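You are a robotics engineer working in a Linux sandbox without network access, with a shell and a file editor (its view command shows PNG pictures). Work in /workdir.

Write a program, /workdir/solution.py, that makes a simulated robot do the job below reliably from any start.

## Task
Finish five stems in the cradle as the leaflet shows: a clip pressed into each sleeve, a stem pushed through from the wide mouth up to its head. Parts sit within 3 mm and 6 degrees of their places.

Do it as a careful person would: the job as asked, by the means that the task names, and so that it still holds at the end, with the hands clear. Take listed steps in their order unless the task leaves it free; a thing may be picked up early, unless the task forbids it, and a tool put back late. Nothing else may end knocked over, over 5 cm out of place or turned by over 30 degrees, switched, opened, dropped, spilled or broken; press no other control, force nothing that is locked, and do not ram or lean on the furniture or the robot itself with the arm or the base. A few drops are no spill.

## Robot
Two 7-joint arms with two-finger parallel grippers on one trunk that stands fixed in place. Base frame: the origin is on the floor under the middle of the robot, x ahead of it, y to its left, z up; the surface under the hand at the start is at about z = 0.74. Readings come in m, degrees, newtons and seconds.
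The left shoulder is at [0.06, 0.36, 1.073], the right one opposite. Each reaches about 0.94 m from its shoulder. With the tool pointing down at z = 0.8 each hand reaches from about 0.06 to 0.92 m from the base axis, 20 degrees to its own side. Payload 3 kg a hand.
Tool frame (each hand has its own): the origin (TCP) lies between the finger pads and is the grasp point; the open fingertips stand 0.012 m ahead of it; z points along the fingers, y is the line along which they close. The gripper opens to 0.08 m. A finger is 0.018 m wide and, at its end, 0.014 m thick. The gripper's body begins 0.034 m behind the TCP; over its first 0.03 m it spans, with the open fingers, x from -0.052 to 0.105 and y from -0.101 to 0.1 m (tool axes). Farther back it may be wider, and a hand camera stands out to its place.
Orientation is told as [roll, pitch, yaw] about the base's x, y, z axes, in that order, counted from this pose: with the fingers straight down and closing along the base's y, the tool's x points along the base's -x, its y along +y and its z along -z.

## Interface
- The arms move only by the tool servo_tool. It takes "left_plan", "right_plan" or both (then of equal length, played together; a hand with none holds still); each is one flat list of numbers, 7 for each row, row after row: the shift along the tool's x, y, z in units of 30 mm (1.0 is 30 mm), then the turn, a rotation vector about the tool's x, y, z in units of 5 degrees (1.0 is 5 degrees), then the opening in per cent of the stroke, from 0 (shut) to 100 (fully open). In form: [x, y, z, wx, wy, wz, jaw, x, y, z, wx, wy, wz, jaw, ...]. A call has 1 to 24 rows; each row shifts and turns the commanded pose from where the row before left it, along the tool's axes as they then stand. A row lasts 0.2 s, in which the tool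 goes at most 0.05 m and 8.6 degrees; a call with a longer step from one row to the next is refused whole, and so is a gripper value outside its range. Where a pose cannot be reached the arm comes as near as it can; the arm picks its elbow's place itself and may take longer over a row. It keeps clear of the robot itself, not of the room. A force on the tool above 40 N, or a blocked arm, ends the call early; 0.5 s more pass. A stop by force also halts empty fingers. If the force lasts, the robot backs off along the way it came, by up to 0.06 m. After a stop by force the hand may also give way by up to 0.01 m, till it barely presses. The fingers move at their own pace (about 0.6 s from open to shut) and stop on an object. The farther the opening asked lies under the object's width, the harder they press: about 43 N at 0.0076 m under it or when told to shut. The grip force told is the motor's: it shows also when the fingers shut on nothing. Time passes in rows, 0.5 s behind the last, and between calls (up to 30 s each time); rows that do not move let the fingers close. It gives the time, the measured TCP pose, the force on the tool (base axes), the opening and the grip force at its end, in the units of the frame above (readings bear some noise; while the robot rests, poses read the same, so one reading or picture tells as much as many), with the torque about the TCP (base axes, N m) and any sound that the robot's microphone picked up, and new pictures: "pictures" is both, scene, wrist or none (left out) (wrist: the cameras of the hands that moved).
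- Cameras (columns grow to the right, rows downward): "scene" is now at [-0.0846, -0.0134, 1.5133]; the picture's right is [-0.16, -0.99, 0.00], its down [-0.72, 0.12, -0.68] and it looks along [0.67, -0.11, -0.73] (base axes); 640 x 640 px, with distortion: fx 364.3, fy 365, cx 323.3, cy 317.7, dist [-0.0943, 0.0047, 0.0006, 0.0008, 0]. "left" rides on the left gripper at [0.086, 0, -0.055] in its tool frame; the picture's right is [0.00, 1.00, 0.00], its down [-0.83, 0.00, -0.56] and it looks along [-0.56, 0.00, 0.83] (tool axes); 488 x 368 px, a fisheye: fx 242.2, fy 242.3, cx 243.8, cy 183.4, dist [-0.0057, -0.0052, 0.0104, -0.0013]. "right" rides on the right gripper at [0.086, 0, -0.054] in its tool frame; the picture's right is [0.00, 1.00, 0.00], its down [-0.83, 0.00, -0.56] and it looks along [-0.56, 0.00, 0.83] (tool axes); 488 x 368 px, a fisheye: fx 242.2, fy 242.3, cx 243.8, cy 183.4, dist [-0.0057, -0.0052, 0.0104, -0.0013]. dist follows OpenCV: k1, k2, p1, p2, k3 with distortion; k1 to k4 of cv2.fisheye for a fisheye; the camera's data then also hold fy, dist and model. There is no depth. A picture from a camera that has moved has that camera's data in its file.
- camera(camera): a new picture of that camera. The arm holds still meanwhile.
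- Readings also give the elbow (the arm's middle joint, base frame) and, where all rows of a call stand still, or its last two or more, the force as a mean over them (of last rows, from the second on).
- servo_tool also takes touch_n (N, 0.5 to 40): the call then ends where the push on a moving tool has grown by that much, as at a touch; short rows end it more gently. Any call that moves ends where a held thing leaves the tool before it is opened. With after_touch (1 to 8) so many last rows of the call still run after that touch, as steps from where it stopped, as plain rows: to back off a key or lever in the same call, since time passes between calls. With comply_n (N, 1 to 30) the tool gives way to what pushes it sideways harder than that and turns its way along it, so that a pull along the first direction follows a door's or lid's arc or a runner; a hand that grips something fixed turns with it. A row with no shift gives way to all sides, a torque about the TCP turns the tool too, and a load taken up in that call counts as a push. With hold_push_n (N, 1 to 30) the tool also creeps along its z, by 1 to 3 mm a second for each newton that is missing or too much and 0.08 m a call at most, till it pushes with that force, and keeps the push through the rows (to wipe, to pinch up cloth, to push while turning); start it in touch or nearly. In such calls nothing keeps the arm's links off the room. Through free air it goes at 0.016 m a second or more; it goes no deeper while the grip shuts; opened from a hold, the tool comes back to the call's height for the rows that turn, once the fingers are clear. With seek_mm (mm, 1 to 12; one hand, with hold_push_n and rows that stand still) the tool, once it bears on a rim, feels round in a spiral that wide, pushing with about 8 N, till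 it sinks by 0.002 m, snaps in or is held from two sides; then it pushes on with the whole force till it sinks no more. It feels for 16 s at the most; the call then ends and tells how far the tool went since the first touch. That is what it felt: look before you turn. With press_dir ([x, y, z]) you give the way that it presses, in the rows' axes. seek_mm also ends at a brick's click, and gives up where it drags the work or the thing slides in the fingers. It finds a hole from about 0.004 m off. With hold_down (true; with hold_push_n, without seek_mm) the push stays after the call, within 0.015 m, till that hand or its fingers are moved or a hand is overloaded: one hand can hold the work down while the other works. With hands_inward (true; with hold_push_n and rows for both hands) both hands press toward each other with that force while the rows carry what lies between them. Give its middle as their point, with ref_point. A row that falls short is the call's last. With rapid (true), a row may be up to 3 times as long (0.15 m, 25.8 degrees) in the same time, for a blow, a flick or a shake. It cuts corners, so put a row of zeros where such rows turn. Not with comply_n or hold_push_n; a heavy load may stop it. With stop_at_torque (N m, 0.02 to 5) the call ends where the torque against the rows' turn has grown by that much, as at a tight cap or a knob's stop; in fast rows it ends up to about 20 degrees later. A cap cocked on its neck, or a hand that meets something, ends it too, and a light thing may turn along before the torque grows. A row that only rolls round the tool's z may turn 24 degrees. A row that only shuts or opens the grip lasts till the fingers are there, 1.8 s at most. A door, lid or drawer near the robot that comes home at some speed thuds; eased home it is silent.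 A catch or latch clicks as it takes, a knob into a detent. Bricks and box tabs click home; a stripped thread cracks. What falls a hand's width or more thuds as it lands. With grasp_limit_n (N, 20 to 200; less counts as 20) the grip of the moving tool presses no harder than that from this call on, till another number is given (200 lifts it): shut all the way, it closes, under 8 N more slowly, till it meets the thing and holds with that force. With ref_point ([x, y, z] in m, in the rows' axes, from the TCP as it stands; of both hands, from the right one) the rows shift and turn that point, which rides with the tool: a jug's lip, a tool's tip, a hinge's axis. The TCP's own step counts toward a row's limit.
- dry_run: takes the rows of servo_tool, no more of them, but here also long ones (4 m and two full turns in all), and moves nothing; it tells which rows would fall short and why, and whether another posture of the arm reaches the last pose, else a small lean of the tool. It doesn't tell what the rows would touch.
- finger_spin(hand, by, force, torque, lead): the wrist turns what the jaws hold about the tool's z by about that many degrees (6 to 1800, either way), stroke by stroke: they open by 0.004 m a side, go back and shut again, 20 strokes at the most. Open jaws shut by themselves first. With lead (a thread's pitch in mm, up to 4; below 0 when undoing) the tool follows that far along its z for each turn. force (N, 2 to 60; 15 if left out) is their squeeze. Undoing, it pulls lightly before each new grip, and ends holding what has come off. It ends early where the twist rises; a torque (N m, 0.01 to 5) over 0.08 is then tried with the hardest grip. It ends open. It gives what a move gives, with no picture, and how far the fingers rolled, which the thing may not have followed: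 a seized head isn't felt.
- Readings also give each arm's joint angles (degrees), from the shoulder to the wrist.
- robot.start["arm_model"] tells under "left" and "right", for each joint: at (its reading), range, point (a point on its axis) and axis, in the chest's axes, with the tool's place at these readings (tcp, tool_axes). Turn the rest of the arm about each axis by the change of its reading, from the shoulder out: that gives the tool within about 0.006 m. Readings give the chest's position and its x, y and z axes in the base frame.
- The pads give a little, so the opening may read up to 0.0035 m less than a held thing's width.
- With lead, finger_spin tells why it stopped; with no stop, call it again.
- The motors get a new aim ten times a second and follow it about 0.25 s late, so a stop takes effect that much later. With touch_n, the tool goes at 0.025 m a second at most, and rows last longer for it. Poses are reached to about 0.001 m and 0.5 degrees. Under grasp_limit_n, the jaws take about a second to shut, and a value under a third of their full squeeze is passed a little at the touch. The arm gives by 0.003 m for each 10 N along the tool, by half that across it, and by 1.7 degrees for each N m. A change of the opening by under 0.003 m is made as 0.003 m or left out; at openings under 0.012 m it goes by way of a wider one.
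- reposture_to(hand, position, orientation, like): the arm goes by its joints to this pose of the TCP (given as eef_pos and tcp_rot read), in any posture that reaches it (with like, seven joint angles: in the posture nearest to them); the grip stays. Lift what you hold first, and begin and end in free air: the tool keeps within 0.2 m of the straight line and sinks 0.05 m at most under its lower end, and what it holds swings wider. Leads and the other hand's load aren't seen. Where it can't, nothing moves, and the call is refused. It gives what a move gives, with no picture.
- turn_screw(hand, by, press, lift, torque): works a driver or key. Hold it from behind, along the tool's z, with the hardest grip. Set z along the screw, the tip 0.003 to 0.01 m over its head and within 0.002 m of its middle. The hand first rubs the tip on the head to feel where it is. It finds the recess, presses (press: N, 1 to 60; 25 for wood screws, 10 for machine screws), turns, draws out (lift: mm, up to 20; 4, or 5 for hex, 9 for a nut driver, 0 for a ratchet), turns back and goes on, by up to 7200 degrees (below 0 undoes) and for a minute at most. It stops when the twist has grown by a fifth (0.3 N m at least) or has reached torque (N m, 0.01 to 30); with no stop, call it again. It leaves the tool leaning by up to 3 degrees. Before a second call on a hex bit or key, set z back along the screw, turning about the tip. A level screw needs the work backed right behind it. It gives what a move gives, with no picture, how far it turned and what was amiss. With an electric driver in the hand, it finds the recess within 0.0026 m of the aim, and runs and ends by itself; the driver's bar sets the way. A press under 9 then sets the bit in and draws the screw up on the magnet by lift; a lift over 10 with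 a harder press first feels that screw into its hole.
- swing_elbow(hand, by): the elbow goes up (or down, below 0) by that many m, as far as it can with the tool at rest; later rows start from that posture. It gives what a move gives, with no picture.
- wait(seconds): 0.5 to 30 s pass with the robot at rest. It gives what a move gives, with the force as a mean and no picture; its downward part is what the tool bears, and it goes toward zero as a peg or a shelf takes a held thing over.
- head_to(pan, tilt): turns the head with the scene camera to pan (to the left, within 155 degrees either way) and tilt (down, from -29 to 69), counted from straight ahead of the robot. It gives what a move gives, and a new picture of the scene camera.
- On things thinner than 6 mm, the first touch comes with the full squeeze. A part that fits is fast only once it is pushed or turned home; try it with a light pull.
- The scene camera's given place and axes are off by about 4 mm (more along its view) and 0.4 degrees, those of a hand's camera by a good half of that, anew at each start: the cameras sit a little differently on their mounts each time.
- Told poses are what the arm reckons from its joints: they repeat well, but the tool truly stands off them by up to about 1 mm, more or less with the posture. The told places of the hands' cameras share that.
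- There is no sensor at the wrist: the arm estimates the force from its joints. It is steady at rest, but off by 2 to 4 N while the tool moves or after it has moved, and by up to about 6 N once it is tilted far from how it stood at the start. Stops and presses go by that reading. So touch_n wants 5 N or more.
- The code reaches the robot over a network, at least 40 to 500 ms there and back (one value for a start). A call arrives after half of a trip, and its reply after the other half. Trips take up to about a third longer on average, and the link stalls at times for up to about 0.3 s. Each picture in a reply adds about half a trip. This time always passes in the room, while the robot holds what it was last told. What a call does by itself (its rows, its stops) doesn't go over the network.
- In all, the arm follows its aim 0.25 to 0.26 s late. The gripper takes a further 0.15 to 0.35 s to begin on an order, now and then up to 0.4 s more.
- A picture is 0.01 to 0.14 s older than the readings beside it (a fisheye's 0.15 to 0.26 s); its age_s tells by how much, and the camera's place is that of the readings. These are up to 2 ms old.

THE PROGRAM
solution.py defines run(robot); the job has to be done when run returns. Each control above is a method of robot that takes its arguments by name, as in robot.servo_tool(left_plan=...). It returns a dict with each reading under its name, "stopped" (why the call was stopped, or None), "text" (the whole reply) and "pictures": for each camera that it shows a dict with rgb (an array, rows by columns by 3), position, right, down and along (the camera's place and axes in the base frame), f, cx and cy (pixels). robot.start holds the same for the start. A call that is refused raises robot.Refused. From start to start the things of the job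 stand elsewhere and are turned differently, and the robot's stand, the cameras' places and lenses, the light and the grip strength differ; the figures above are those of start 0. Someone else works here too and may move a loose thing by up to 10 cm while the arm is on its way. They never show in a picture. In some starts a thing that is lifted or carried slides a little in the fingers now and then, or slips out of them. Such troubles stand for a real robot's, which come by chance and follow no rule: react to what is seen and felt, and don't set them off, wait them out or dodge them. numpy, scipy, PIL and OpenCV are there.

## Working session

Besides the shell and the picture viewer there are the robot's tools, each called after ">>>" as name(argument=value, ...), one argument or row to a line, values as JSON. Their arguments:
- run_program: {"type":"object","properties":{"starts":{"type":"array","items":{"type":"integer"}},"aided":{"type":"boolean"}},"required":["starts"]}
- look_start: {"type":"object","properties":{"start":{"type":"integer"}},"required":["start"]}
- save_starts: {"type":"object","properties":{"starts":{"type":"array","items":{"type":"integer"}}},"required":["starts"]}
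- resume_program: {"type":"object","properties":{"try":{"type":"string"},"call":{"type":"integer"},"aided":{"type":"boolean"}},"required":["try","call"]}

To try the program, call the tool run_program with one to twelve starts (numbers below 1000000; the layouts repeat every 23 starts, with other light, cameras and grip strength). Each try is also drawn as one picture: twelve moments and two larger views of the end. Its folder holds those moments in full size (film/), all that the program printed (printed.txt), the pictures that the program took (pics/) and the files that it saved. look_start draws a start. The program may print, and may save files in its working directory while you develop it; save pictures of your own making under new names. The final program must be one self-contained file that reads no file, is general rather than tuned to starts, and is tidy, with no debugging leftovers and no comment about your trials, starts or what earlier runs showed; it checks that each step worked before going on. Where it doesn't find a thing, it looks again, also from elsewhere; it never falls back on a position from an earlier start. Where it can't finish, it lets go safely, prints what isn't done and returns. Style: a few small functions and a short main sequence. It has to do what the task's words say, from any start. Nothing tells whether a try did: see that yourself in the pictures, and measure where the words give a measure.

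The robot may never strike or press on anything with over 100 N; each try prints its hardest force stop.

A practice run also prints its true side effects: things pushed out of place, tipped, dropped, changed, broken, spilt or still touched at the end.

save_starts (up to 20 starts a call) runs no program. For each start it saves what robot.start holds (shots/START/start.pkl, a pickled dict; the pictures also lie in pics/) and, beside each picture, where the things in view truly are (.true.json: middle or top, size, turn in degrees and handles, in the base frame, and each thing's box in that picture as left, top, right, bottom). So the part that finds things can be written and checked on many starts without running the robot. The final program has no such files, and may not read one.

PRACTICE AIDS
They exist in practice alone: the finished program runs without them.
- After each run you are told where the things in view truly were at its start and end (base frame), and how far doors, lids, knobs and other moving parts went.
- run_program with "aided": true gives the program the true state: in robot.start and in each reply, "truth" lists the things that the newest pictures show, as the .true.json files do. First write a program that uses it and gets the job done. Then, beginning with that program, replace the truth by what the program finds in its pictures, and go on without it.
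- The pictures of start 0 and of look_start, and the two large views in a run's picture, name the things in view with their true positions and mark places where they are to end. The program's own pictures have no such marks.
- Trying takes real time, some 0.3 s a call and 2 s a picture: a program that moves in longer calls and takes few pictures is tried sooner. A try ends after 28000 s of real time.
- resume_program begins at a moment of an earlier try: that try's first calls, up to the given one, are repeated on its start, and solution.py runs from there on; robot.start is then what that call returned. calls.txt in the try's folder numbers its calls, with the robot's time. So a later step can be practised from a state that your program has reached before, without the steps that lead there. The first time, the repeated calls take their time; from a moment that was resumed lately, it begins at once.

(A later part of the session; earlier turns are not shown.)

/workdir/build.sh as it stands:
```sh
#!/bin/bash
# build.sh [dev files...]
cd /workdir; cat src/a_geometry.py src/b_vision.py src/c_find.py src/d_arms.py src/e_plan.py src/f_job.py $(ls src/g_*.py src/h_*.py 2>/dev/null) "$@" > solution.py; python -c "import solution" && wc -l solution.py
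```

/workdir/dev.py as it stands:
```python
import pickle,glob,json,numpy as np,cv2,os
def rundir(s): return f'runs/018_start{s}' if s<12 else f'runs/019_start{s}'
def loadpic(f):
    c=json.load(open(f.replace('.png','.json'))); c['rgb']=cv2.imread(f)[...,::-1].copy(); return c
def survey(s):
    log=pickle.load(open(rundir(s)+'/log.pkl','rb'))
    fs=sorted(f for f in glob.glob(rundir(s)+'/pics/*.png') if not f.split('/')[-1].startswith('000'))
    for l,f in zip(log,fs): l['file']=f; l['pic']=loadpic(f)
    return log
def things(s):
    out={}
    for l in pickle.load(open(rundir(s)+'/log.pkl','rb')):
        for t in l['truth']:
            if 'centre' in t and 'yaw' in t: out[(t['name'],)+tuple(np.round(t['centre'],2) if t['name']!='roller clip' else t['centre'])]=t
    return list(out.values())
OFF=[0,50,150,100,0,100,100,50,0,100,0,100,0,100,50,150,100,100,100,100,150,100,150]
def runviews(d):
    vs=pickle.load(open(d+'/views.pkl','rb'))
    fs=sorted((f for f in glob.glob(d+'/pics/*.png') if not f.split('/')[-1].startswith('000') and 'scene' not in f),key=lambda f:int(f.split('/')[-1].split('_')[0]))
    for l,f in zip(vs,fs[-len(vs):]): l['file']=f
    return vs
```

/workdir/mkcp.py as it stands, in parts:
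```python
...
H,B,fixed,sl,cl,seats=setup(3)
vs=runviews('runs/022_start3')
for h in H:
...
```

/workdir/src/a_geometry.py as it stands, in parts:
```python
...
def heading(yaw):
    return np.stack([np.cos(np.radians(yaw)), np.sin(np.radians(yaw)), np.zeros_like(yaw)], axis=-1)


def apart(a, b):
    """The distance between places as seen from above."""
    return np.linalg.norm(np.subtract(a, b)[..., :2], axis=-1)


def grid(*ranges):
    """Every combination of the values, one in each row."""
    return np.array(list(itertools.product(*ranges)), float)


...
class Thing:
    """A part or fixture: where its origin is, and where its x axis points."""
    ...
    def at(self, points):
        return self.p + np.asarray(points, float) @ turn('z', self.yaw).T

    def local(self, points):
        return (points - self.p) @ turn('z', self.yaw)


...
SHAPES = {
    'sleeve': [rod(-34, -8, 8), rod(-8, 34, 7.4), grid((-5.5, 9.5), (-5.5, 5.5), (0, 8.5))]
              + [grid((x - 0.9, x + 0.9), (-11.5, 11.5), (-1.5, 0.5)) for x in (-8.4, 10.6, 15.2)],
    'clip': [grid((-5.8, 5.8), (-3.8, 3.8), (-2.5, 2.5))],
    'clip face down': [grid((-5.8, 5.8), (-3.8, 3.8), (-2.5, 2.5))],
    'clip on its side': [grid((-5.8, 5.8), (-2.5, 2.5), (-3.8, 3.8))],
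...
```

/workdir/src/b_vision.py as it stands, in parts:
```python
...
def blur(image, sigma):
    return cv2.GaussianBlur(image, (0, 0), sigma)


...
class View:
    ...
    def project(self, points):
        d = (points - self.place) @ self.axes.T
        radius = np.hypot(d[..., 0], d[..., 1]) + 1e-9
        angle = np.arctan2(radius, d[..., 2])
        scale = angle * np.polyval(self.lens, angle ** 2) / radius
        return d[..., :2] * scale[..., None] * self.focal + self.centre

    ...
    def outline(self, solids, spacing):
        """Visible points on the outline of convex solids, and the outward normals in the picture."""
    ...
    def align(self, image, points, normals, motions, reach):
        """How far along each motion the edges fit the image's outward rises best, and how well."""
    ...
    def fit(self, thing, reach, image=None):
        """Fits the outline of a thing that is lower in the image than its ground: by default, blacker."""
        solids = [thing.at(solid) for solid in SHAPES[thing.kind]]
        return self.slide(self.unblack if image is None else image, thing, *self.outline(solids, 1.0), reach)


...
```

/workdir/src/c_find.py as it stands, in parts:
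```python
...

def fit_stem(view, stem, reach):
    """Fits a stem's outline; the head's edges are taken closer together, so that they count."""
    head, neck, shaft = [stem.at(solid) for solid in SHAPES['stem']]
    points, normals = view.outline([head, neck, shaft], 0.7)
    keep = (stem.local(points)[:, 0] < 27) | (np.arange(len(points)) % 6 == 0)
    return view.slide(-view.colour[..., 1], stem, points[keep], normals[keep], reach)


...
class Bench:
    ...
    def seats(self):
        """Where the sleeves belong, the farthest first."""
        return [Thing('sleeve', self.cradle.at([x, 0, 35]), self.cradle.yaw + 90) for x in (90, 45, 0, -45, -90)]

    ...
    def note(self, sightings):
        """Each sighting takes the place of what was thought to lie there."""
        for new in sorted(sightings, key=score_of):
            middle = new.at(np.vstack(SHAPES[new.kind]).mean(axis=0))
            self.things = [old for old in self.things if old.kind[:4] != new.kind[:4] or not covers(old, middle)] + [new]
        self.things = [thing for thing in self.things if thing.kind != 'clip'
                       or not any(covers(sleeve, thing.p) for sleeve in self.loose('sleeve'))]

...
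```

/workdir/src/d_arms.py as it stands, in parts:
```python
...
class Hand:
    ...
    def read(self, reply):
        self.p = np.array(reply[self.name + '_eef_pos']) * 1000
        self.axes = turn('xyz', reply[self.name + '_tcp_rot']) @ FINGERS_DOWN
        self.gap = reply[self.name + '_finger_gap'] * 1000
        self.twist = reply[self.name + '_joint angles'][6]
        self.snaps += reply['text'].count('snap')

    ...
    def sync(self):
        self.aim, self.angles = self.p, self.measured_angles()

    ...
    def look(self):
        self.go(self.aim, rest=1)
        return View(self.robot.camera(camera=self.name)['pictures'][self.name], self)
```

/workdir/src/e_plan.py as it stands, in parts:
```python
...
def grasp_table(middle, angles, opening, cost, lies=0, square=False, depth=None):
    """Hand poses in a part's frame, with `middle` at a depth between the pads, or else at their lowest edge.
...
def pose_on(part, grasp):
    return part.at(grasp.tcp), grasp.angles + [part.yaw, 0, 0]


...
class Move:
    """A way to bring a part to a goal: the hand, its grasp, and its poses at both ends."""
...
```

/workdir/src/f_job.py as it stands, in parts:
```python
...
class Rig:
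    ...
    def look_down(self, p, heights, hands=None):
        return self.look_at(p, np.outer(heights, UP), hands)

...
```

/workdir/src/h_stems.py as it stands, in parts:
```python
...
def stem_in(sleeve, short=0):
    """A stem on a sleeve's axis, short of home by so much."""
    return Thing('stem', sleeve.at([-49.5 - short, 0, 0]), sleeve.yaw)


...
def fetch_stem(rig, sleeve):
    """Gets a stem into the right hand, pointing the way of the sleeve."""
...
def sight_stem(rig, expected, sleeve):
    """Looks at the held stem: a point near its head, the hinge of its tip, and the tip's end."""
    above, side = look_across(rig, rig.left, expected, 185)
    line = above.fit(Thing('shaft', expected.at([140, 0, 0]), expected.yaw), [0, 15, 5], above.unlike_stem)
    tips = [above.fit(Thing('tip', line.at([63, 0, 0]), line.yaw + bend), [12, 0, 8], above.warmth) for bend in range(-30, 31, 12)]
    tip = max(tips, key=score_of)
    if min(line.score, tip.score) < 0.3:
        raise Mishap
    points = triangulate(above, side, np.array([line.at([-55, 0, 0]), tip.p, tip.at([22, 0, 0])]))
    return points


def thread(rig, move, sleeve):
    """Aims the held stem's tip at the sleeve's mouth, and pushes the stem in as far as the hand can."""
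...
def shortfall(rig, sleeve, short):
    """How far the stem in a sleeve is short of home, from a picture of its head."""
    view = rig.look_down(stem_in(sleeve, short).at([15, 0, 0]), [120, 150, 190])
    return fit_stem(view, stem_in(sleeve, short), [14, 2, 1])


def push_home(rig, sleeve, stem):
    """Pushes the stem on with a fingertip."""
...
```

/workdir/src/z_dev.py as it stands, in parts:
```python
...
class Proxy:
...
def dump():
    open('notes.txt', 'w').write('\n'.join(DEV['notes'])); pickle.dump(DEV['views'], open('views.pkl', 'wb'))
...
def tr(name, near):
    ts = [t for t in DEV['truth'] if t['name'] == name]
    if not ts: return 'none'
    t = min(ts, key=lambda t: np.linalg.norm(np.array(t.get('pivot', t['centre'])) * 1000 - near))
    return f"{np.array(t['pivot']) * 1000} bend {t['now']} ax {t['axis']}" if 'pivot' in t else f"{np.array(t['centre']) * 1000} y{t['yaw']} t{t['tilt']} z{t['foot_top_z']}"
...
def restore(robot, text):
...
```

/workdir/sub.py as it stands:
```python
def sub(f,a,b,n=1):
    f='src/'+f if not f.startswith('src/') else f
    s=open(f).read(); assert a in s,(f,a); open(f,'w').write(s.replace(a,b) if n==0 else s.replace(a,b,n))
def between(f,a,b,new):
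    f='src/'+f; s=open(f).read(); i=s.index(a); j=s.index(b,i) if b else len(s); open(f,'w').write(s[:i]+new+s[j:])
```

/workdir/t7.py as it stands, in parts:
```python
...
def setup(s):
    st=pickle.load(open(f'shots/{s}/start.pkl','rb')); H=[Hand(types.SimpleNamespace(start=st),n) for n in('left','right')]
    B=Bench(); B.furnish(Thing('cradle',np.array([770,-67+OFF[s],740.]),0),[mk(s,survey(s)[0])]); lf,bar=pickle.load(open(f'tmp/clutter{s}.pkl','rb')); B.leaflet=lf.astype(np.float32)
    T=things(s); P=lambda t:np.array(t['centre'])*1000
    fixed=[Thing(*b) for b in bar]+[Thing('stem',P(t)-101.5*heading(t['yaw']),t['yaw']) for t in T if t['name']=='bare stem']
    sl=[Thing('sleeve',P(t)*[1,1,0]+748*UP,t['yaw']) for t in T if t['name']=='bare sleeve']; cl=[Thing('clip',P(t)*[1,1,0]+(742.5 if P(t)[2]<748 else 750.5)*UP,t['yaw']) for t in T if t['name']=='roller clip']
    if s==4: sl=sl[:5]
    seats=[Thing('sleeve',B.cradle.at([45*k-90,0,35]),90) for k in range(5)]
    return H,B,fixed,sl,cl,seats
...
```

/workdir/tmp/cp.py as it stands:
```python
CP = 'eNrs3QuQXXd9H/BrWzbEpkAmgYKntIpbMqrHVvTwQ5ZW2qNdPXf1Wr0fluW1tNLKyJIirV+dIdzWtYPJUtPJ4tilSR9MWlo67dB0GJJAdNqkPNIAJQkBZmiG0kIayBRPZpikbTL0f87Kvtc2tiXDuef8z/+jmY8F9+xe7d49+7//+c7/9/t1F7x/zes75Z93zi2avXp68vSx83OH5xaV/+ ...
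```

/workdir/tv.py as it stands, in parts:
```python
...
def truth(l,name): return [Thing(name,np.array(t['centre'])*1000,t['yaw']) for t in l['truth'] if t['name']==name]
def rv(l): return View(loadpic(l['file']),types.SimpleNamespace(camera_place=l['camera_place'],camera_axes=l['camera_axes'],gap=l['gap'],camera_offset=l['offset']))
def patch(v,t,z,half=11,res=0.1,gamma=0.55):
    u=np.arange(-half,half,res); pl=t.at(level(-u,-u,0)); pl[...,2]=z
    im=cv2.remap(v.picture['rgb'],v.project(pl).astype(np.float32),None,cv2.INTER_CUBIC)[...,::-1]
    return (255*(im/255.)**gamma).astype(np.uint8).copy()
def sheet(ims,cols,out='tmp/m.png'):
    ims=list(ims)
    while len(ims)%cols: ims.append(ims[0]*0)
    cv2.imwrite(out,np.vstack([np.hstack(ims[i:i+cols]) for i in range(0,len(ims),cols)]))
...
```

View /workdir/tmp/m.png

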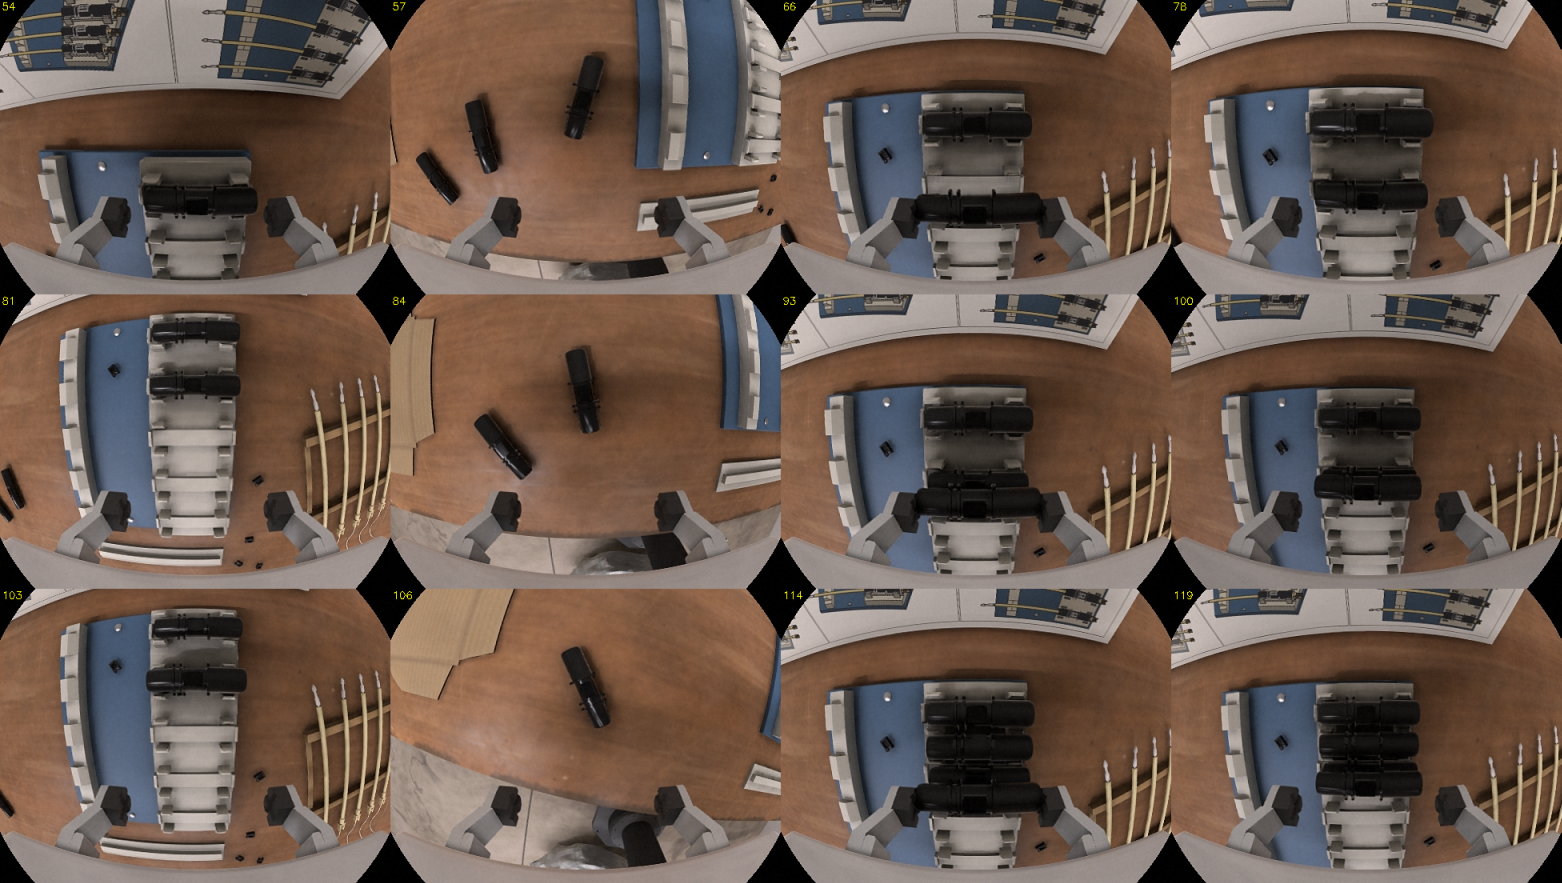

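```bash
cd /workdir; for s in 0 6 14; do echo == $s; grep "## \(press\|in_hand clip\|seat_sleeve\|cradle\)" runs/030_start$s/notes.txt | sed 's/## //; s/ [0-9]*s$//; s/in_hand clip/held/; s/seat_sleeve sleeve/seat/' | cut -c1-100; done; sed -n '/^\[28[0-9]\]/,/^\[316\]/p' runs/030_start6/notes.txt | grep -v "##" | cut -c1-130 | head -40
```

```text
== 0
[30] cradle [770.  -65.3 740. ] 0.14977277854930549 {'sleeve': 5, 'clip': 5, 'stem': 5, 'bar': 1}
[51] seat [813.8 -63.  775. ] 92 s0.61 err [-1.2  2.  -2. ] 2 true [815. -65. 777.]
[98] seat [861.6 -65.6 775. ] 90 s0.57 err [ 1.6  0.4 -1. ] 0 true [860. -66. 776.]
[120] seat [769.6 -64.7 775. ] 91 s0.62 err [-0.4  1.3 -1. ] 1 true [770. -66. 776.]
[149] seat [724.5 -64.7 775. ] 90 s0.64 err [-0.5  1.3 -1. ] 0 true [725. -66. 776.]
[191] seat [681.  -65.6 775. ] 91 s0.59 err [ 1.   0.4 -1. ] 1 true [680. -66. 776.]
[237] held [857.3 -64.1 803.7] 90 s0.53 err [ 2.3 -0.1 -0.3] 0 shift [0.  0.1 0. ]
[246] press True [863.7 -64.  799.5]
[248] press_clip snap [861.6 -63.7 785.5]
[265] held [809.2 -61.3 803.6] 92 s0.65 err [ 1.2 -0.3 -0.4] -0 shift [-0.   0.2  0. ]
[275] press False [817.3 -62.3 800.2]
[284] press True [818.1 -63.4 800.2]
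[286] press_clip snap [813.8 -61.1 785.5]
[299] held [766.1 -62.  802. ] 91 s0.86 err [0.1 1.  0. ] 1 shift [ 0.  -0.1  0. ]
[307] press True [771.5 -63.4 799.9]
[309] press_clip snap [769.6 -62.8 785.5]
[347] held [721.2 -63.4 803.7] 90 s0.70 err [ 2.2 -0.4 -0.3] 0 shift [ 0. -1. -0.]
[357] press True [726.6 -64.  800.5]
[359] press_clip snap [724.4 -62.8 785.5]
[396] held [678.  -64.6 803.8] 91 s0.88 err [ 2.   0.4 -0.2] 1 shift [ 0.  -0.9  0. ]
[406] press True [682.4 -64.1 799.6]
[408] press_clip snap [681.  -63.7 785.5]
== 6
[30] cradle [770.5  34.4 740. ] -0.29382193088531494 {'sleeve': 5, 'clip': 6, 'stem': 5, 'bar': 1}
[50] seat [860.6  35.3 775. ] 90 s0.52 err [ 0.6  1.3 -1. ] 0 true [860.  34. 776.]
[70] seat [681.1  35.3 775. ] 89 s0.64 err [ 1.1  0.3 -2. ] -1 true [680.  35. 777.]
[103] seat [814.9  35.1 775. ] 90 s0.54 err [-0.1  1.1 -1. ] -0 true [815.  34. 776.]
[140] seat [770.5  34.9 775. ] 90 s0.56 err [ 0.5  0.9 -1. ] -0 true [770.  34. 776.]
[158] seat [724.2  37.1 775. ] 91 s0.55 err [-0.8  1.1 -2. ] 1 true [725.  36. 777.]
[172] held [857.4  39.2 802.3] 90 s0.70 err [0.4 1.2 0.3] 0 shift [ 0.  -2.3  0. ]
[180] press True [859.7  36.2 800.3]
[182] press_clip snap [860.6  37.2 785.5]
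[196] held [813.3  39.2 802.5] 90 s0.69 err [1.3 1.2 0.5] -0 shift [ 0.  -0.4  0. ]
[206] press True [816.4  35.9 799.9]
[208] press_clip snap [814.9  37.  785.5]
[233] held [766.6  38.1 802.5] 90 s0.64 err [-0.4  1.1 -0.5] -3 shift [0.  1.9 0. ]
[241] press True [774.1  36.2 800.6]
[243] press_clip snap [770.5  36.8 785.5]
[284] held [721.1  39.6 802. ] 91 s0.70 err [0.1 0.6 0. ] 1 shift [-0.   0.8  0. ]
[294] press False [730.7  38.2 802. ]
[303] press False [731.6  38.6 801.6]
[314] press True [729.2  38.4 801.2]
[316] press_clip snap [724.2  39.  785.5]
[347] held [685.3  36.7 802.6] 89 s0.66 err [ 0.3 -0.3  0.6] -1 shift [0. 0. 0.]
[359] press False [679.   36.8 800.9]
[369] press False [680.4  36.9 801.3]
[381] press False [679.1  37.4 801.1]
[393] press False [679.8  38.8 801.1]
[403] press False [679.3  35.5 799.8]
[424] held [684.5  38.3 802.4] 89 s0.66 err [0.5 0.3 0.4] 2 shift [-0.   0.1  0. ]
[433] press True [678.7  35.6 800.2]
[435] press_clip snap [681.2  37.2 785.5]
== 14
[30] cradle [770.3 -17.4 740. ] 0.06389982100620273 {'sleeve': 5, 'clip': 11, 'stem': 5, 'bar': 1}
[78] seat [859.4 -16.8 775. ] 90 s0.63 err [-0.6  1.2 -1. ] 0 true [860. -18. 776.]
[118] seat [815.3 -18.  775. ] 90 s0.56 err [ 0.3 -1.  -1. ] 0 true [815. -17. 776.]
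[140] seat [769.8 -18.4 775. ] 90 s0.52 err [-0.2 -1.4 -1. ] 0 true [770. -17. 776.]
[160] seat [725.5 -18.4 775. ] 90 s0.53 err [ 0.5 -0.4 -1. ] 0 true [725. -18. 776.]
[188] seat [679.2 -18.4 775. ] 90 s0.51 err [-0.8 -1.4 -1. ] 0 true [680. -17. 776.]
[233] held [680.5 -17.8 802. ] 90 s0.56 err [-0.5  0.2  0. ] -1 shift [-0.   1.1 -0. ]
[243] press True [678.4 -15.3 799.8]
[245] press_clip snap [679.2 -16.5 785.5]
[274] held [846.5 -16.5 802.8] 90 s0.71 err [ 0.5 -1.5  0.8] -1 shift [-0.  -1.2  0. ]
[283] press True [859.4 -16.4 801.2]
[285] press_clip snap [859.4 -14.9 785.5]
[327] held [811.5 -19.4 803. ] 90 s0.70 err [ 0.5 -1.4 -0. ] -2 shift [ 0.  -1.1  0. ]
[335] press True [816.3 -16.4 800. ]
[337] press_clip snap [815.3 -16.1 785.5]
[414] held [765.6 -20.5 802.2] 90 s0.70 err [-0.4 -1.5  0.2] 1 shift [-0.  -1.6  0. ]
[425] press True [769.7 -16.4 799.6]
[427] press_clip snap [769.7 -16.5 785.5]
[457] held [720.6 -19.2 801.5] 90 s0.69 err [ 0.6 -1.2 -0.5] 0 shift [ 0.  -1.1  0. ]
[465] press True [726.2 -16.  799.7]
[467] press_clip snap [725.5 -16.5 785.5]
[280] l 1 [570.8 233.2 757.1] [  -0.1   20.  -179.4] F [0.2 0.8 1.7] gap 10.4 {'grasp_limit_n': 30}  
[281] l 3 [570.4 233.2 781.8] [  -0.1   20.  -179.4] F [-0.7 -0.4 -0.7] gap 10.4   
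[282] l 10 [723.6  38.3 816.6] [  -0.3   20.1 -179. ] F [-0.1  1.1 -0.4] gap 10.4   
[283] l 2 [723.6  38.2 816.6] [  -0.3   20.1 -178.9] F [-0.3  1.5 -0.5] gap 10.4   
[285] l 2 [731.4  38.7 803.5] [  -0.3   20.1 -178.9] F [-0.4  0.3  0.2] gap 10.4   
[286] l 2 [731.4  38.5 803.6] [  -0.3   20.1 -178.9] F [-0.3  0.3 -0.2] gap 10.4   
[287] l 2 [730.5  38.5 802.9] [  -0.3   20.1 -178.9] F [0.4 0.8 1.6] gap 10.4   
[288] l 2 [730.7  38.2 802. ] [  -0.3   20.2 -178.9] F [-0.8  1.7  5.8] gap 10.4   
[289] l 3 [730.8  37.3 801.1] [  -0.3   20.4 -178.9] F [-0.7  0.8 12.5] gap 10.4   
[290] l 2 [730.6  37.  800.9] [  -0.2   20.5 -178.9] F [-0.8 -0.8 16. ] gap 10.4   
[291] l 2 [730.4  37.2 800.9] [   0.3   20.8 -178.4] F [ 1.5 -1.6 21.6] gap 10.4   
[292] l 2 [730.3  37.2 800.8] [   0.4   20.9 -178.5] F [ 1.  -2.4 24.6] gap 10.4   
[293] l 2 [730.4  37.2 800.6] [   0.3   20.9 -178.5] F [-0.5 -1.1 29.7] gap 10.4   
[294] l 5 [730.4  37.6 801.3] [   0.    20.3 -178.5] F [ 0.1 -0.7  5.9] gap 10.4   
[295] l 1 [730.3  37.9 802.2] [  -0.1   20.2 -178.4] F [ 0.4 -0.2  1.1] gap 10.4   
[296] l 2 [731.6  38.9 803.4] [   0.    20.2 -178.4] F [-1.4  0.4 -0.1] gap 10.4   
[297] l 2 [731.6  38.6 801.6] [   0.    20.3 -178.4] F [-0.5  0.3  3.8] gap 10.4   
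[298] l 3 [731.6  38.3 801.1] [   0.    20.4 -178.5] F [0.3 0.  9.4] gap 10.4   
[299] l 2 [731.9  37.7 800.7] [  -0.1   20.5 -178.5] F [-0.9  1.3 14.6] gap 10.4   
[300] l 2 [731.7  37.6 800.6] [   0.    20.7 -178.5] F [ 0.6  1.2 18.8] gap 10.4   
[301] l 2 [731.6  37.6 800.5] [   0.2   20.9 -178.5] F [ 1.7  0.4 23.5] gap 10.4   
[302] l 2 [731.4  37.6 800.5] [   0.2   21.  -178.5] F [ 1.9 -0.7 26.2] gap 10.4   
[303] l 5 [731.1  38.3 801.5] [   0.    20.2 -178.4] F [-0.5  0.   2.6] gap 10.4   
[304] l 1 [730.8  38.4 802.5] [   0.    20.2 -178.4] F [-0.7  1.2  0.4] gap 10.4   
[305] l 2 [730.3  38.3 803.9] [   0.    20.2 -178.4] F [0.4 1.5 0.5] gap 10.4   
[306] l 2 [730.1  38.5 802.7] [   0.    20.2 -178.4] F [ 0.3 -0.8  1.3] gap 10.4   
[307] l 2 [729.2  38.4 803.1] [   0.    20.2 -178.4] F [ 0.2 -0.3  0.8] gap 10.4   
[308] l 2 [729.2  38.4 801.2] [  -0.1   20.2 -178.5] F [0.8 0.1 2.3] gap 10.4   
[309] l 3 [729.1  38.3 801. ] [   0.    20.4 -178.5] F [ 1.1 -0.2 10.2] gap 10.4   
[310] l 2 [729.1  38.2 800.9] [   0.    20.5 -178.5] F [-0.1  1.1 15.5] gap 10.4   
[311] l 2 [729.3  38.  800.7] [   0.    20.6 -178.5] F [-1.5  2.1 20.6] gap 10.4   
[312] l 2 [729.3  37.9 801. ] [   0.1   20.8 -178.5] F [-0.2  1.4 25.5] gap 10.4   
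[313] l 2 [729.2  37.9 800.7] [  -0.1   20.8 -178.6] F [-1.1 -0.3 29.1] gap 10.4   ['heard: snap']
[314] l 5 [729.1  38.2 801.5] [  -0.2   20.2 -178.5] F [0.3 0.3 3.6] gap 10.4   
[315] l 1 [728.6  37.5 801.4] [  -0.3   20.2 -178.6] F [-0.2  1.1  2.8] gap 23.2   
[316] l 2 [728.6  38.6 820.1] [  -0.2   20.2 -178.5] F [-0.7  0.3 -1.1] gap 23.5   
```

```bash
cd /workdir; cat > t18.py <<'E'
from tv import *
SHAPES['block']=[grid((-113,113),(-38,38),[30])]
ims=[]
for run,s in (('030_start2',2),('030_start0',0),('030_start6',6),('030_start14',14),('022_start3',3)):
    vs=runviews('runs/'+run); cr=Thing('block',np.array([770,-67+OFF[s],740.]),0); n=0
    for l in vs:
        if 60<l['gap']<72:
            v=rv(l); held=min(truth(l,'bare sleeve'),key=lambda t:np.linalg.norm(t.p-v.tcp))
            tint=np.abs(blur(v.warmth,0.3)-0.1)
            f=v.fit(cr,[0,4,1.5],tint); x=cr.local(v.tcp)[0]
            y=f.at([x,0,0])[1]
            print(s,l['call'],'meas tcp-cradle %.1f'%(v.tcp[1]-y),'true %.1f'%(held.p[1]-cr.p[1]),'yaw %.2f s%.2f'%(f.yaw,f.score),'tcp-true %.1f'%(v.tcp[1]-held.p[1]))
            if n==1: ims.append(patch(v,replace(cr,p=cr.at([x+25,0,0])),770,50,0.2,0.8))
            n+=1
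for im in ims:
    for y in (-38,38): cv2.line(im,(int((50-y)/0.2),0),(int((50-y)/0.2),60),(0,0,255))
sheet(ims[:3],3)
E
python t18.py
```

```text
2 42 meas tcp-cradle -3.1 true -3.0 yaw 0.14 s0.15 tcp-true -0.5
2 66 meas tcp-cradle -4.0 true -3.0 yaw 0.66 s0.18 tcp-true -1.1
2 93 meas tcp-cradle -1.8 true -3.0 yaw -1.07 s0.17 tcp-true -0.5
2 114 meas tcp-cradle -0.8 true -2.0 yaw -0.78 s0.18 tcp-true -0.6
2 155 meas tcp-cradle -2.3 true -2.0 yaw -0.49 s0.17 tcp-true 0.6
0 43 meas tcp-cradle 0.5 true 2.0 yaw 1.12 s0.19 tcp-true 1.2
0 87 meas tcp-cradle 0.7 true 2.0 yaw 0.24 s0.14 tcp-true -0.1
0 112 meas tcp-cradle -1.4 true 0.0 yaw 0.77 s0.13 tcp-true 1.3
0 137 meas tcp-cradle -1.3 true 0.0 yaw 0.52 s0.14 tcp-true 1.4
0 183 meas tcp-cradle 1.6 true 2.0 yaw 0.17 s0.17 tcp-true -0.2
6 42 meas tcp-cradle 0.6 true 1.0 yaw 0.18 s0.12 tcp-true 1.0
6 62 meas tcp-cradle 1.5 true 2.0 yaw 0.09 s0.16 tcp-true -0.5
6 95 meas tcp-cradle 1.1 true 2.0 yaw 0.12 s0.16 tcp-true 0.5
6 129 meas tcp-cradle 1.6 true 2.0 yaw -0.21 s0.18 tcp-true 0.5
6 151 meas tcp-cradle 1.3 true 2.0 yaw -0.34 s0.18 tcp-true 0.5
14 71 meas tcp-cradle -2.5 true -2.0 yaw 0.38 s0.15 tcp-true 0.4
14 110 meas tcp-cradle -2.0 true -1.0 yaw 0.77 s0.16 tcp-true -1.5
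14 133 meas tcp-cradle -1.8 true -1.0 yaw 0.40 s0.14 tcp-true -1.4
14 154 meas tcp-cradle -1.3 true -1.0 yaw 0.17 s0.16 tcp-true -0.8
14 178 meas tcp-cradle -2.0 true -1.0 yaw 0.00 s0.17 tcp-true -1.5
3 44 meas tcp-cradle -1.2 true 0.0 yaw 0.52 s0.14 tcp-true -0.1
3 69 meas tcp-cradle 0.1 true 1.0 yaw -0.52 s0.17 tcp-true -0.2
3 125 meas tcp-cradle -0.9 true 0.0 yaw 0.17 s0.22 tcp-true 0.6
3 149 meas tcp-cradle -0.9 true 0.0 yaw 0.29 s0.15 tcp-true -0.0
3 198 meas tcp-cradle 0.0 true 1.0 yaw -0.17 s0.18 tcp-true 0.1
```

View /workdir/tmp/m.png

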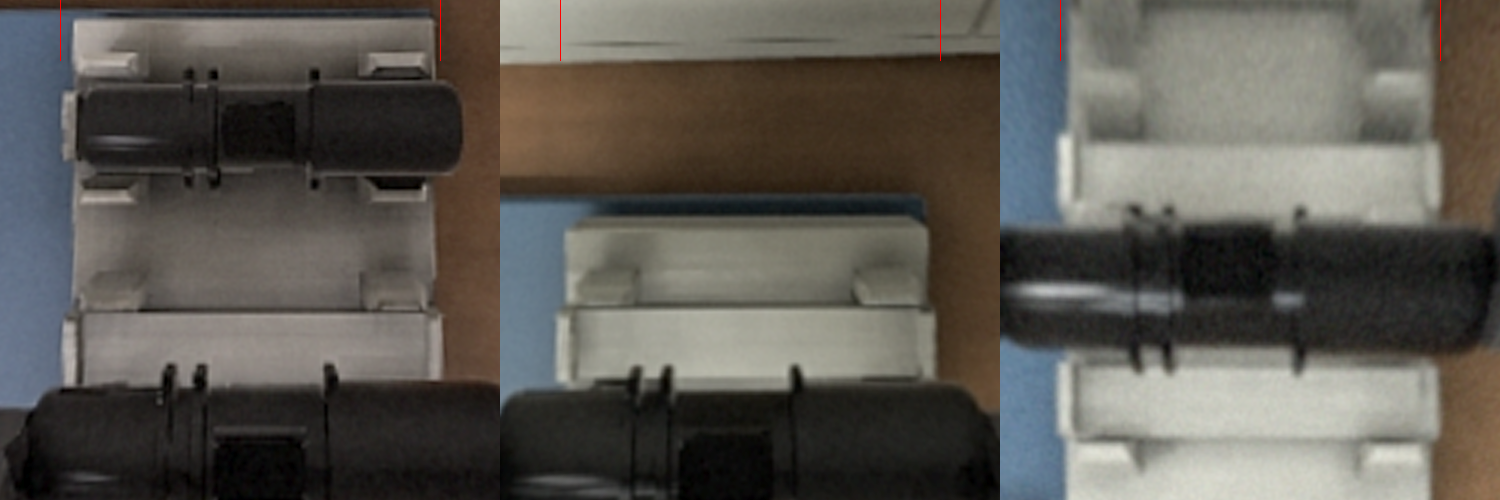

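```bash
cd /workdir; cat > t18.py <<'E'
from tv import *
def fit_block(view, cradle, image):
    points, normals = view.outline([cradle.at(grid((-113, 113), (-37, 37), [27]))], 1.0)
    local = cradle.local(points)
    keep = (np.abs(local[:, 0] - cradle.local(view.tcp)[0]-20) < 70) & (np.abs(local[:, 0]) < 112)
    across = heading(cradle.yaw + 90)
    (y, w), score = view.align(image, points[keep], normals[keep], [across, np.outer(np.sign(local[keep, 1]), across)], [4, 2])
    return y,w,score
for run,s in (('030_start2',2),('030_start0',0),('030_start6',6),('030_start14',14),('022_start3',3)):
    vs=runviews('runs/'+run); cr=Thing('block',np.array([770,-67+OFF[s],740.]),0); E=[]
    for l in vs:
        if 60<l['gap']<72:
            v=rv(l); held=min(truth(l,'bare sleeve'),key=lambda t:np.linalg.norm(t.p-v.tcp)); e=[]
            for im in (-v.colour.min(axis=2),np.abs(v.warmth-0.1)*1.5,np.abs(v.warmth-0.1)-v.colour.min(axis=2)*0.7):
                y,w,sc=fit_block(v,cr,im); e+=[v.tcp[1]-y-held.p[1],w,sc*10]
            E.append(e)
    E=np.array(E); print(s,'mean',E.mean(0),'sd',E.std(0)[::3]*10)
E
python t18.py
```

```text
2 mean [-0.7  1.3  2.7  0.3  1.2  2.8 -0.6  1.3  3.3] sd [3.4 8.7 3.8]
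0 mean [-0.5  0.3  2.6 -0.8  0.6  3.2 -0.8  0.8  3.5] sd [9.9 1.9 2.7]
6 mean [-0.7  1.3  2.6 -0.4  1.3  3.  -0.6  1.3  3.5] sd [2.7 1.  1.5]
14 mean [-0.8  1.4  2.2 -0.4  1.1  3.  -0.5  1.2  3.2] sd [4.7 3.4 4.3]
3 mean [-1.   1.3  2.9 -0.5  1.   3.3 -0.7  1.1  3.7] sd [4.5 2.7 4.1]
```

```bash
cd /workdir; python - <<'E'
from sub import *
sub('c_find.py','def fit_stem(','''def block_shift(view, cradle):
    """How far along the seats this picture shows their block to be from where the cradle is thought to stand."""
    points, normals = view.outline([cradle.at(grid((-113, 113), (-37.6, 38.9), [27]))], 1.0)
    x, y, _ = cradle.local(points).T
    near, across = (abs(x - cradle.local(view.place)[0]) < 80) & (abs(x) < 112), heading(cradle.yaw + 90)
    image = np.abs(view.warmth - 0.1) - 0.7 * view.colour.min(axis=2)
    (shift, _), score = view.align(image, points[near], normals[near], [across, np.outer(np.sign(y[near]), across)], [4, 1])
    return across * shift * (score > 0.15)


def fit_stem(''')
sub('h_stems.py',"    return points\n","""    if np.linalg.norm(points[1] - expected.at([203, 0, 0])) > 22:
        raise Mishap
    return points
""")
E
cat > src/x3.py <<'E'

ROLLS = [-22, -12, -6, -25, -16]
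def plan_stem(rig, stem, sleeve, doubt):
    roll = ROLLS[int(round((860 - sleeve.p[0]) / 45))]
    a, b = [grasp_table(np.array([[5., 0, 0]]), np.array([[0, -20., r]]), 18, 0, depth=np.array([6.]))[0] for r in (0, roll)]
    goal = stem_in(sleeve, 14)
    return Move(1, rig.right, a, stem, goal, pose_on(stem, a), pose_on(goal, b))
def run(robot):
    robot = Proxy(robot)
    try:
        rig = restore(robot, CP); B = rig.bench
        for k in rig.hands: k.read(robot.start); k.sync()
        for sleeve in B.seats():
            move = fetch_stem(rig, sleeve)
            thread(rig, move, sleeve); rig.right.look(); note('## released', tr('bare stem', sleeve.at([50, 0, 0])))
            stem = shortfall(rig, sleeve, 0)
            if apart(stem.p, stem_in(sleeve).p) > 2:
                push_home(rig, sleeve, stem)
                stem = shortfall(rig, sleeve, 0)
            B.seated.append(stem)
        rig.look_down(B.cradle.p, [170, 200])
    finally:
        dump()
E
echo "CP = '$(cat runs/030_start14/cp_467.txt)'" > tmp/cp.py; ./build.sh src/z_dev.py tmp/cp.py src/x3.py
```

```text
1283 solution.py
```

>>> resume_program(
  try="030_start14",
  call=467,
  aided=true,
)

```text
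start 14: the program crashed; ended at 874 s after 60 calls; force stops 0; side effects: th stem3 is still touched; picture: runs/031_start14/film.png
truly, at the start (base frame, m): bare sleeve middle [0.636, 0.308, 0.748], turned -83.0 degrees; bare stem middle [0.797, -0.199, 0.755], turned -2.0 degrees; bare sleeve middle [0.802, 0.303, 0.748], turned -13.0 degrees; bare stem middle [0.794, -0.234, 0.755], turned -4.0 degrees; bare sleeve middle [0.776, 0.23, 0.748], turned -167.0 degrees; bare stem middle [0.791, -0.27, 0.755], turned -5.0 degrees; bare sleeve middle [0.562, 0.282, 0.748], turned 43.0 degrees; bare stem middle [0.787, -0.306, 0.755], turned -6.0 degrees; bare sleeve middle [0.874, 0.226, 0.748], turned -143.0 degrees; bare stem middle [0.784, -0.341, 0.755], turned -8.0 degrees; tied white cord middle [0.633, -0.199, 0.745]; tied white cord middle [0.629, -0.231, 0.745]; tied white cord middle [0.625, -0.266, 0.745]; tied white cord middle [0.621, -0.301, 0.744]; tied white cord middle [0.617, -0.333, 0.744]; clip bar middle [0.597, 0.033, 0.746], turned -90.0 degrees
truly, at the end (base frame, m): bare sleeve middle [0.725, -0.017, 0.776], turned 90.0 degrees; bare stem middle [0.872, -0.163, 0.764], turned 90.0 degrees; bare sleeve middle [0.77, -0.017, 0.776], turned 90.0 degrees; bare stem middle [0.798, -0.231, 0.755], turned -5.0 degrees; bare sleeve middle [0.68, -0.017, 0.776], turned 90.0 degrees; bare stem middle [0.791, -0.25, 0.762], turned -5.0 degrees; bare sleeve middle [0.815, -0.018, 0.776], turned 90.0 degrees; bare stem middle [0.789, -0.303, 0.755], turned -5.0 degrees; bare sleeve middle [0.86, -0.018, 0.776], turned 90.0 degrees; bare stem middle [0.786, -0.338, 0.755], turned -8.0 degrees; roller clip middle [0.86,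 -0.016, 0.784], turned 91.0 degrees; roller clip middle [0.77, -0.015, 0.784], turned 90.0 degrees; roller clip middle [0.815, -0.016, 0.784], turned 92.0 degrees; tied white cord middle [0.633, -0.228, 0.745]; tied white cord middle [0.624, -0.237, 0.742]; tied white cord middle [0.622, -0.302, 0.744]
truly, parts that move: flat brown box right lid wing turns from 90 (shut) to 0 (open) degrees: 0 at the start, 0 to 0 on the way, 0 at the end; flat brown box right back ear turns from 90 (shut) to 0 (open) degrees: 0 at the start, 0 to 0 on the way, 0 at the end; flat brown box lid turns from 90 (shut) to 0 (open) degrees: 0 at the start, 0 to 0 on the way, 0 at the end; flat brown box right side turns from 90 (shut) to 0 (open) degrees: 0 at the start, 0 to 0 on the way, 0 at the end; flat brown box lid flap turns from 90 (shut) to 0 (open) degrees: 0 at the start, 0 to 0 on the way, 0 at the end; flat brown box left lid wing turns from 90 (shut) to 0 (open) degrees: 0 at the start, 0 to 0 on the way, 0 at the end; flat brown box back wall turns from 90 (shut) to 0 (open) degrees: -0 at the start, -0 to -0 on the way, -0 at the end; flat brown box left back ear turns from 90 (shut) to 0 (open) degrees: 0 at the start, 0 to 0 on the way, 0 at the end
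[527] ## MISHAP in fetch_stem
Traceback (most recent call last):
  File "solution.py", line 1274, in run
    move = fetch_stem(rig, sleeve)
  File "solution.py", line 1220, in g
    try: r = f(*a, **k)
             ~^^^^^^^^^
  File "solution.py", line 1114, in fetch_stem
    raise Mishap
<run_path>.Mishap
```

```bash
cd /workdir; d=$(ls -d runs/* | tail -1); grep "##\|reach\|stopped" $d/notes.txt | cut -c1-250
```

```text
[475] ## inspect_stem [ 696.4 -193.9  755.1] mid [ 797.8 -197.9  755.1] -2.3 s0.63 true [ 797. -199.  755.] y-2.0 t0 z[0.751, 0.759] 15s
[481] ## take True gap 10.9 13s
[483] ## fetch_stem 1.0 [  0. -20.   0.] o18 goal [860.4 -80.8 775. ] 45s
[494] ## sight_stem [ 862.3 -213.5  775.5] [862.4 -95.6 776.6] [852.3 -79.4 788.3] true [ 888. -317.  755.] bend 8.0 ax [0.0, 0.0, 1.0] | [ 861. -197.  776.] y90.0 t22 z[0.769, 0.782] 21s
[497] r 12 [ 868.8 -266.2  777.3] [-23.3 -18.5  97.7] F [-2.5  0.3  3.5] gap 11.0 {'touch_n': 8} stopped in row 8 (right hand): the force on the tool changed by as much as was asked; the commanded pose now lies on the row's line, as far along as the 
[498] r 5 [ 869.3 -257.   778.7] [-23.4 -18.4  97.7] F [-0.5 -2.6  2.8] gap 11.0 {'touch_n': 7} stopped in row 1 (right hand): the force on the tool changed by as much as was asked; the commanded pose now lies on the row's line, as far along as the t
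[502] ## released [ 874. -162.  753.] y91.0 t6 z[0.739, 0.768]
[506] ## shortfall [861.1 -54.4 775. ] mid [861.9  47.1 775. ] 89.6 s0.12 true [ 874. -162.  753.] y91.0 t6 z[0.739, 0.768] sleeve [860. -18. 776.] y90.0 t0 z[0.767, 0.784] 6s
[517] ## shortfall [859.  -54.5 775. ] mid [863.8  46.9 775. ] 87.2 s0.15 true [ 874. -162.  753.] y91.0 t6 z[0.739, 0.768] sleeve [860. -18. 776.] y90.0 t0 z[0.767, 0.784] 4s
[524] ## inspect_stem [ 697.  -222.2  754.5] mid [ 798.2 -230.3  754.5] -4.6 s0.66 true [ 798. -231.  755.] y-5.0 t0 z[0.751, 0.759] 9s
[527] r 1 [ 699.5 -221.8  766.7] [  0.  -20.1  -4.6] F [-0.8 -1.   1.4] gap 18.5 {'touch_n': 6} stopped in row 1 (right hand): the force on the tool changed by as much as was asked; the commanded pose now lies on the row's line, as far along as the t
[527] ## take False gap 18.5 9s
[527] ## MISHAP in fetch_stem
```

```bash
cd /workdir; sed -n '/^\[484\]/,/^\[502\]/p' runs/031_start14/notes.txt | grep -v "##" | cut -c1-150; python - <<'E'
from tv import *
vs=[l for l in runviews('runs/031_start14') if l['tag']=='held']; ims=[]
for l in vs:
    v=rv(l); print(v.place); im=cv2.resize(cv2.imread(l['file']),None,fx=1.6,fy=1.6,interpolation=cv2.INTER_CUBIC)
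    for p in v.project(np.array([[861,-95.5,776.],[861,-73,776]])): cv2.circle(im,(p*1.6).astype(int).tolist(),9,(0,0,255))
    ims.append(im)
sheet(ims,2)
E
```

```text
[484] r 16 [ 857.8 -295.8  777.7] [-23.1 -18.6  97.8] F [ 0.5 -0.7  1.2] gap 11.0   
[485] r 2 [ 857.8 -295.7  777.9] [-23.1 -18.6  97.8] F [ 0.4 -0.6  1.5] gap 11.0   
[486] r 2 [ 857.7 -296.   779.2] [-23.1 -18.6  97.8] F [ 0.1 -0.4  1.6] gap 11.0   
[487] r 2 [ 858.8 -295.9  780.1] [-23.1 -18.6  97.8] F [0.1 0.  1.1] gap 11.0   
[488] l 23 [780.2 -99.  828. ] [ -0.1  20.  165.3] F [ 0.7  0.7 -2.1] gap 80.0   
[489] l 2 [780.4 -98.9 829.1] [  0.   20.2 165.4] F [ 1.9 -0.3 -1.5] gap 80.0   
[491] l 7 [ 732.5 -111.8  817.1] [  0.5  50.  165.6] F [ 0.6 -2.4 -1.5] gap 80.0   
[492] l 1 [ 733.1 -111.3  809.4] [  0.4  50.  165.5] F [-0.6 -1.6 -1.6] gap 80.0 {'touch_n': 8}  
[493] l 2 [ 733.  -111.2  809.3] [  0.4  49.9 165.5] F [-0.4 -1.6 -1.5] gap 80.0   
[495] l 23 [ 477.9  539.3 1018.6] [   0.1   -0.1 -146.5] F [ 0.8  1.1 -0.5] gap 80.0   
[496] r 7 [ 867.  -279.3  774.6] [-23.  -18.6  97.8] F [-5.  -4.5 13.6] gap 11.0   
[497] r 12 [ 868.8 -266.2  777.3] [-23.3 -18.5  97.7] F [-2.5  0.3  3.5] gap 11.0 {'touch_n': 8} stopped in row 8 (right hand): the force on the tool 
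[498] r 5 [ 869.3 -257.   778.7] [-23.4 -18.4  97.7] F [-0.5 -2.6  2.8] gap 11.0 {'touch_n': 7} stopped in row 1 (right hand): the force on the tool c
[499] r 1 [ 868.8 -256.5  779.4] [-23.4 -18.4  97.7] F [ 0.  -1.2  6.7] gap 18.5   
[500] r 4 [ 859.5 -265.6  797.5] [-23.4 -18.4  97.7] F [-0.2  0.3  0.3] gap 19.0   
[501] r 2 [ 859.7 -265.3  797.8] [-23.4 -18.4  97.7] F [-0.2  0.1  0.2] gap 19.0   
[ 839.4 -117.   908.4]
[ 746.1 -116.9  908.5]
```

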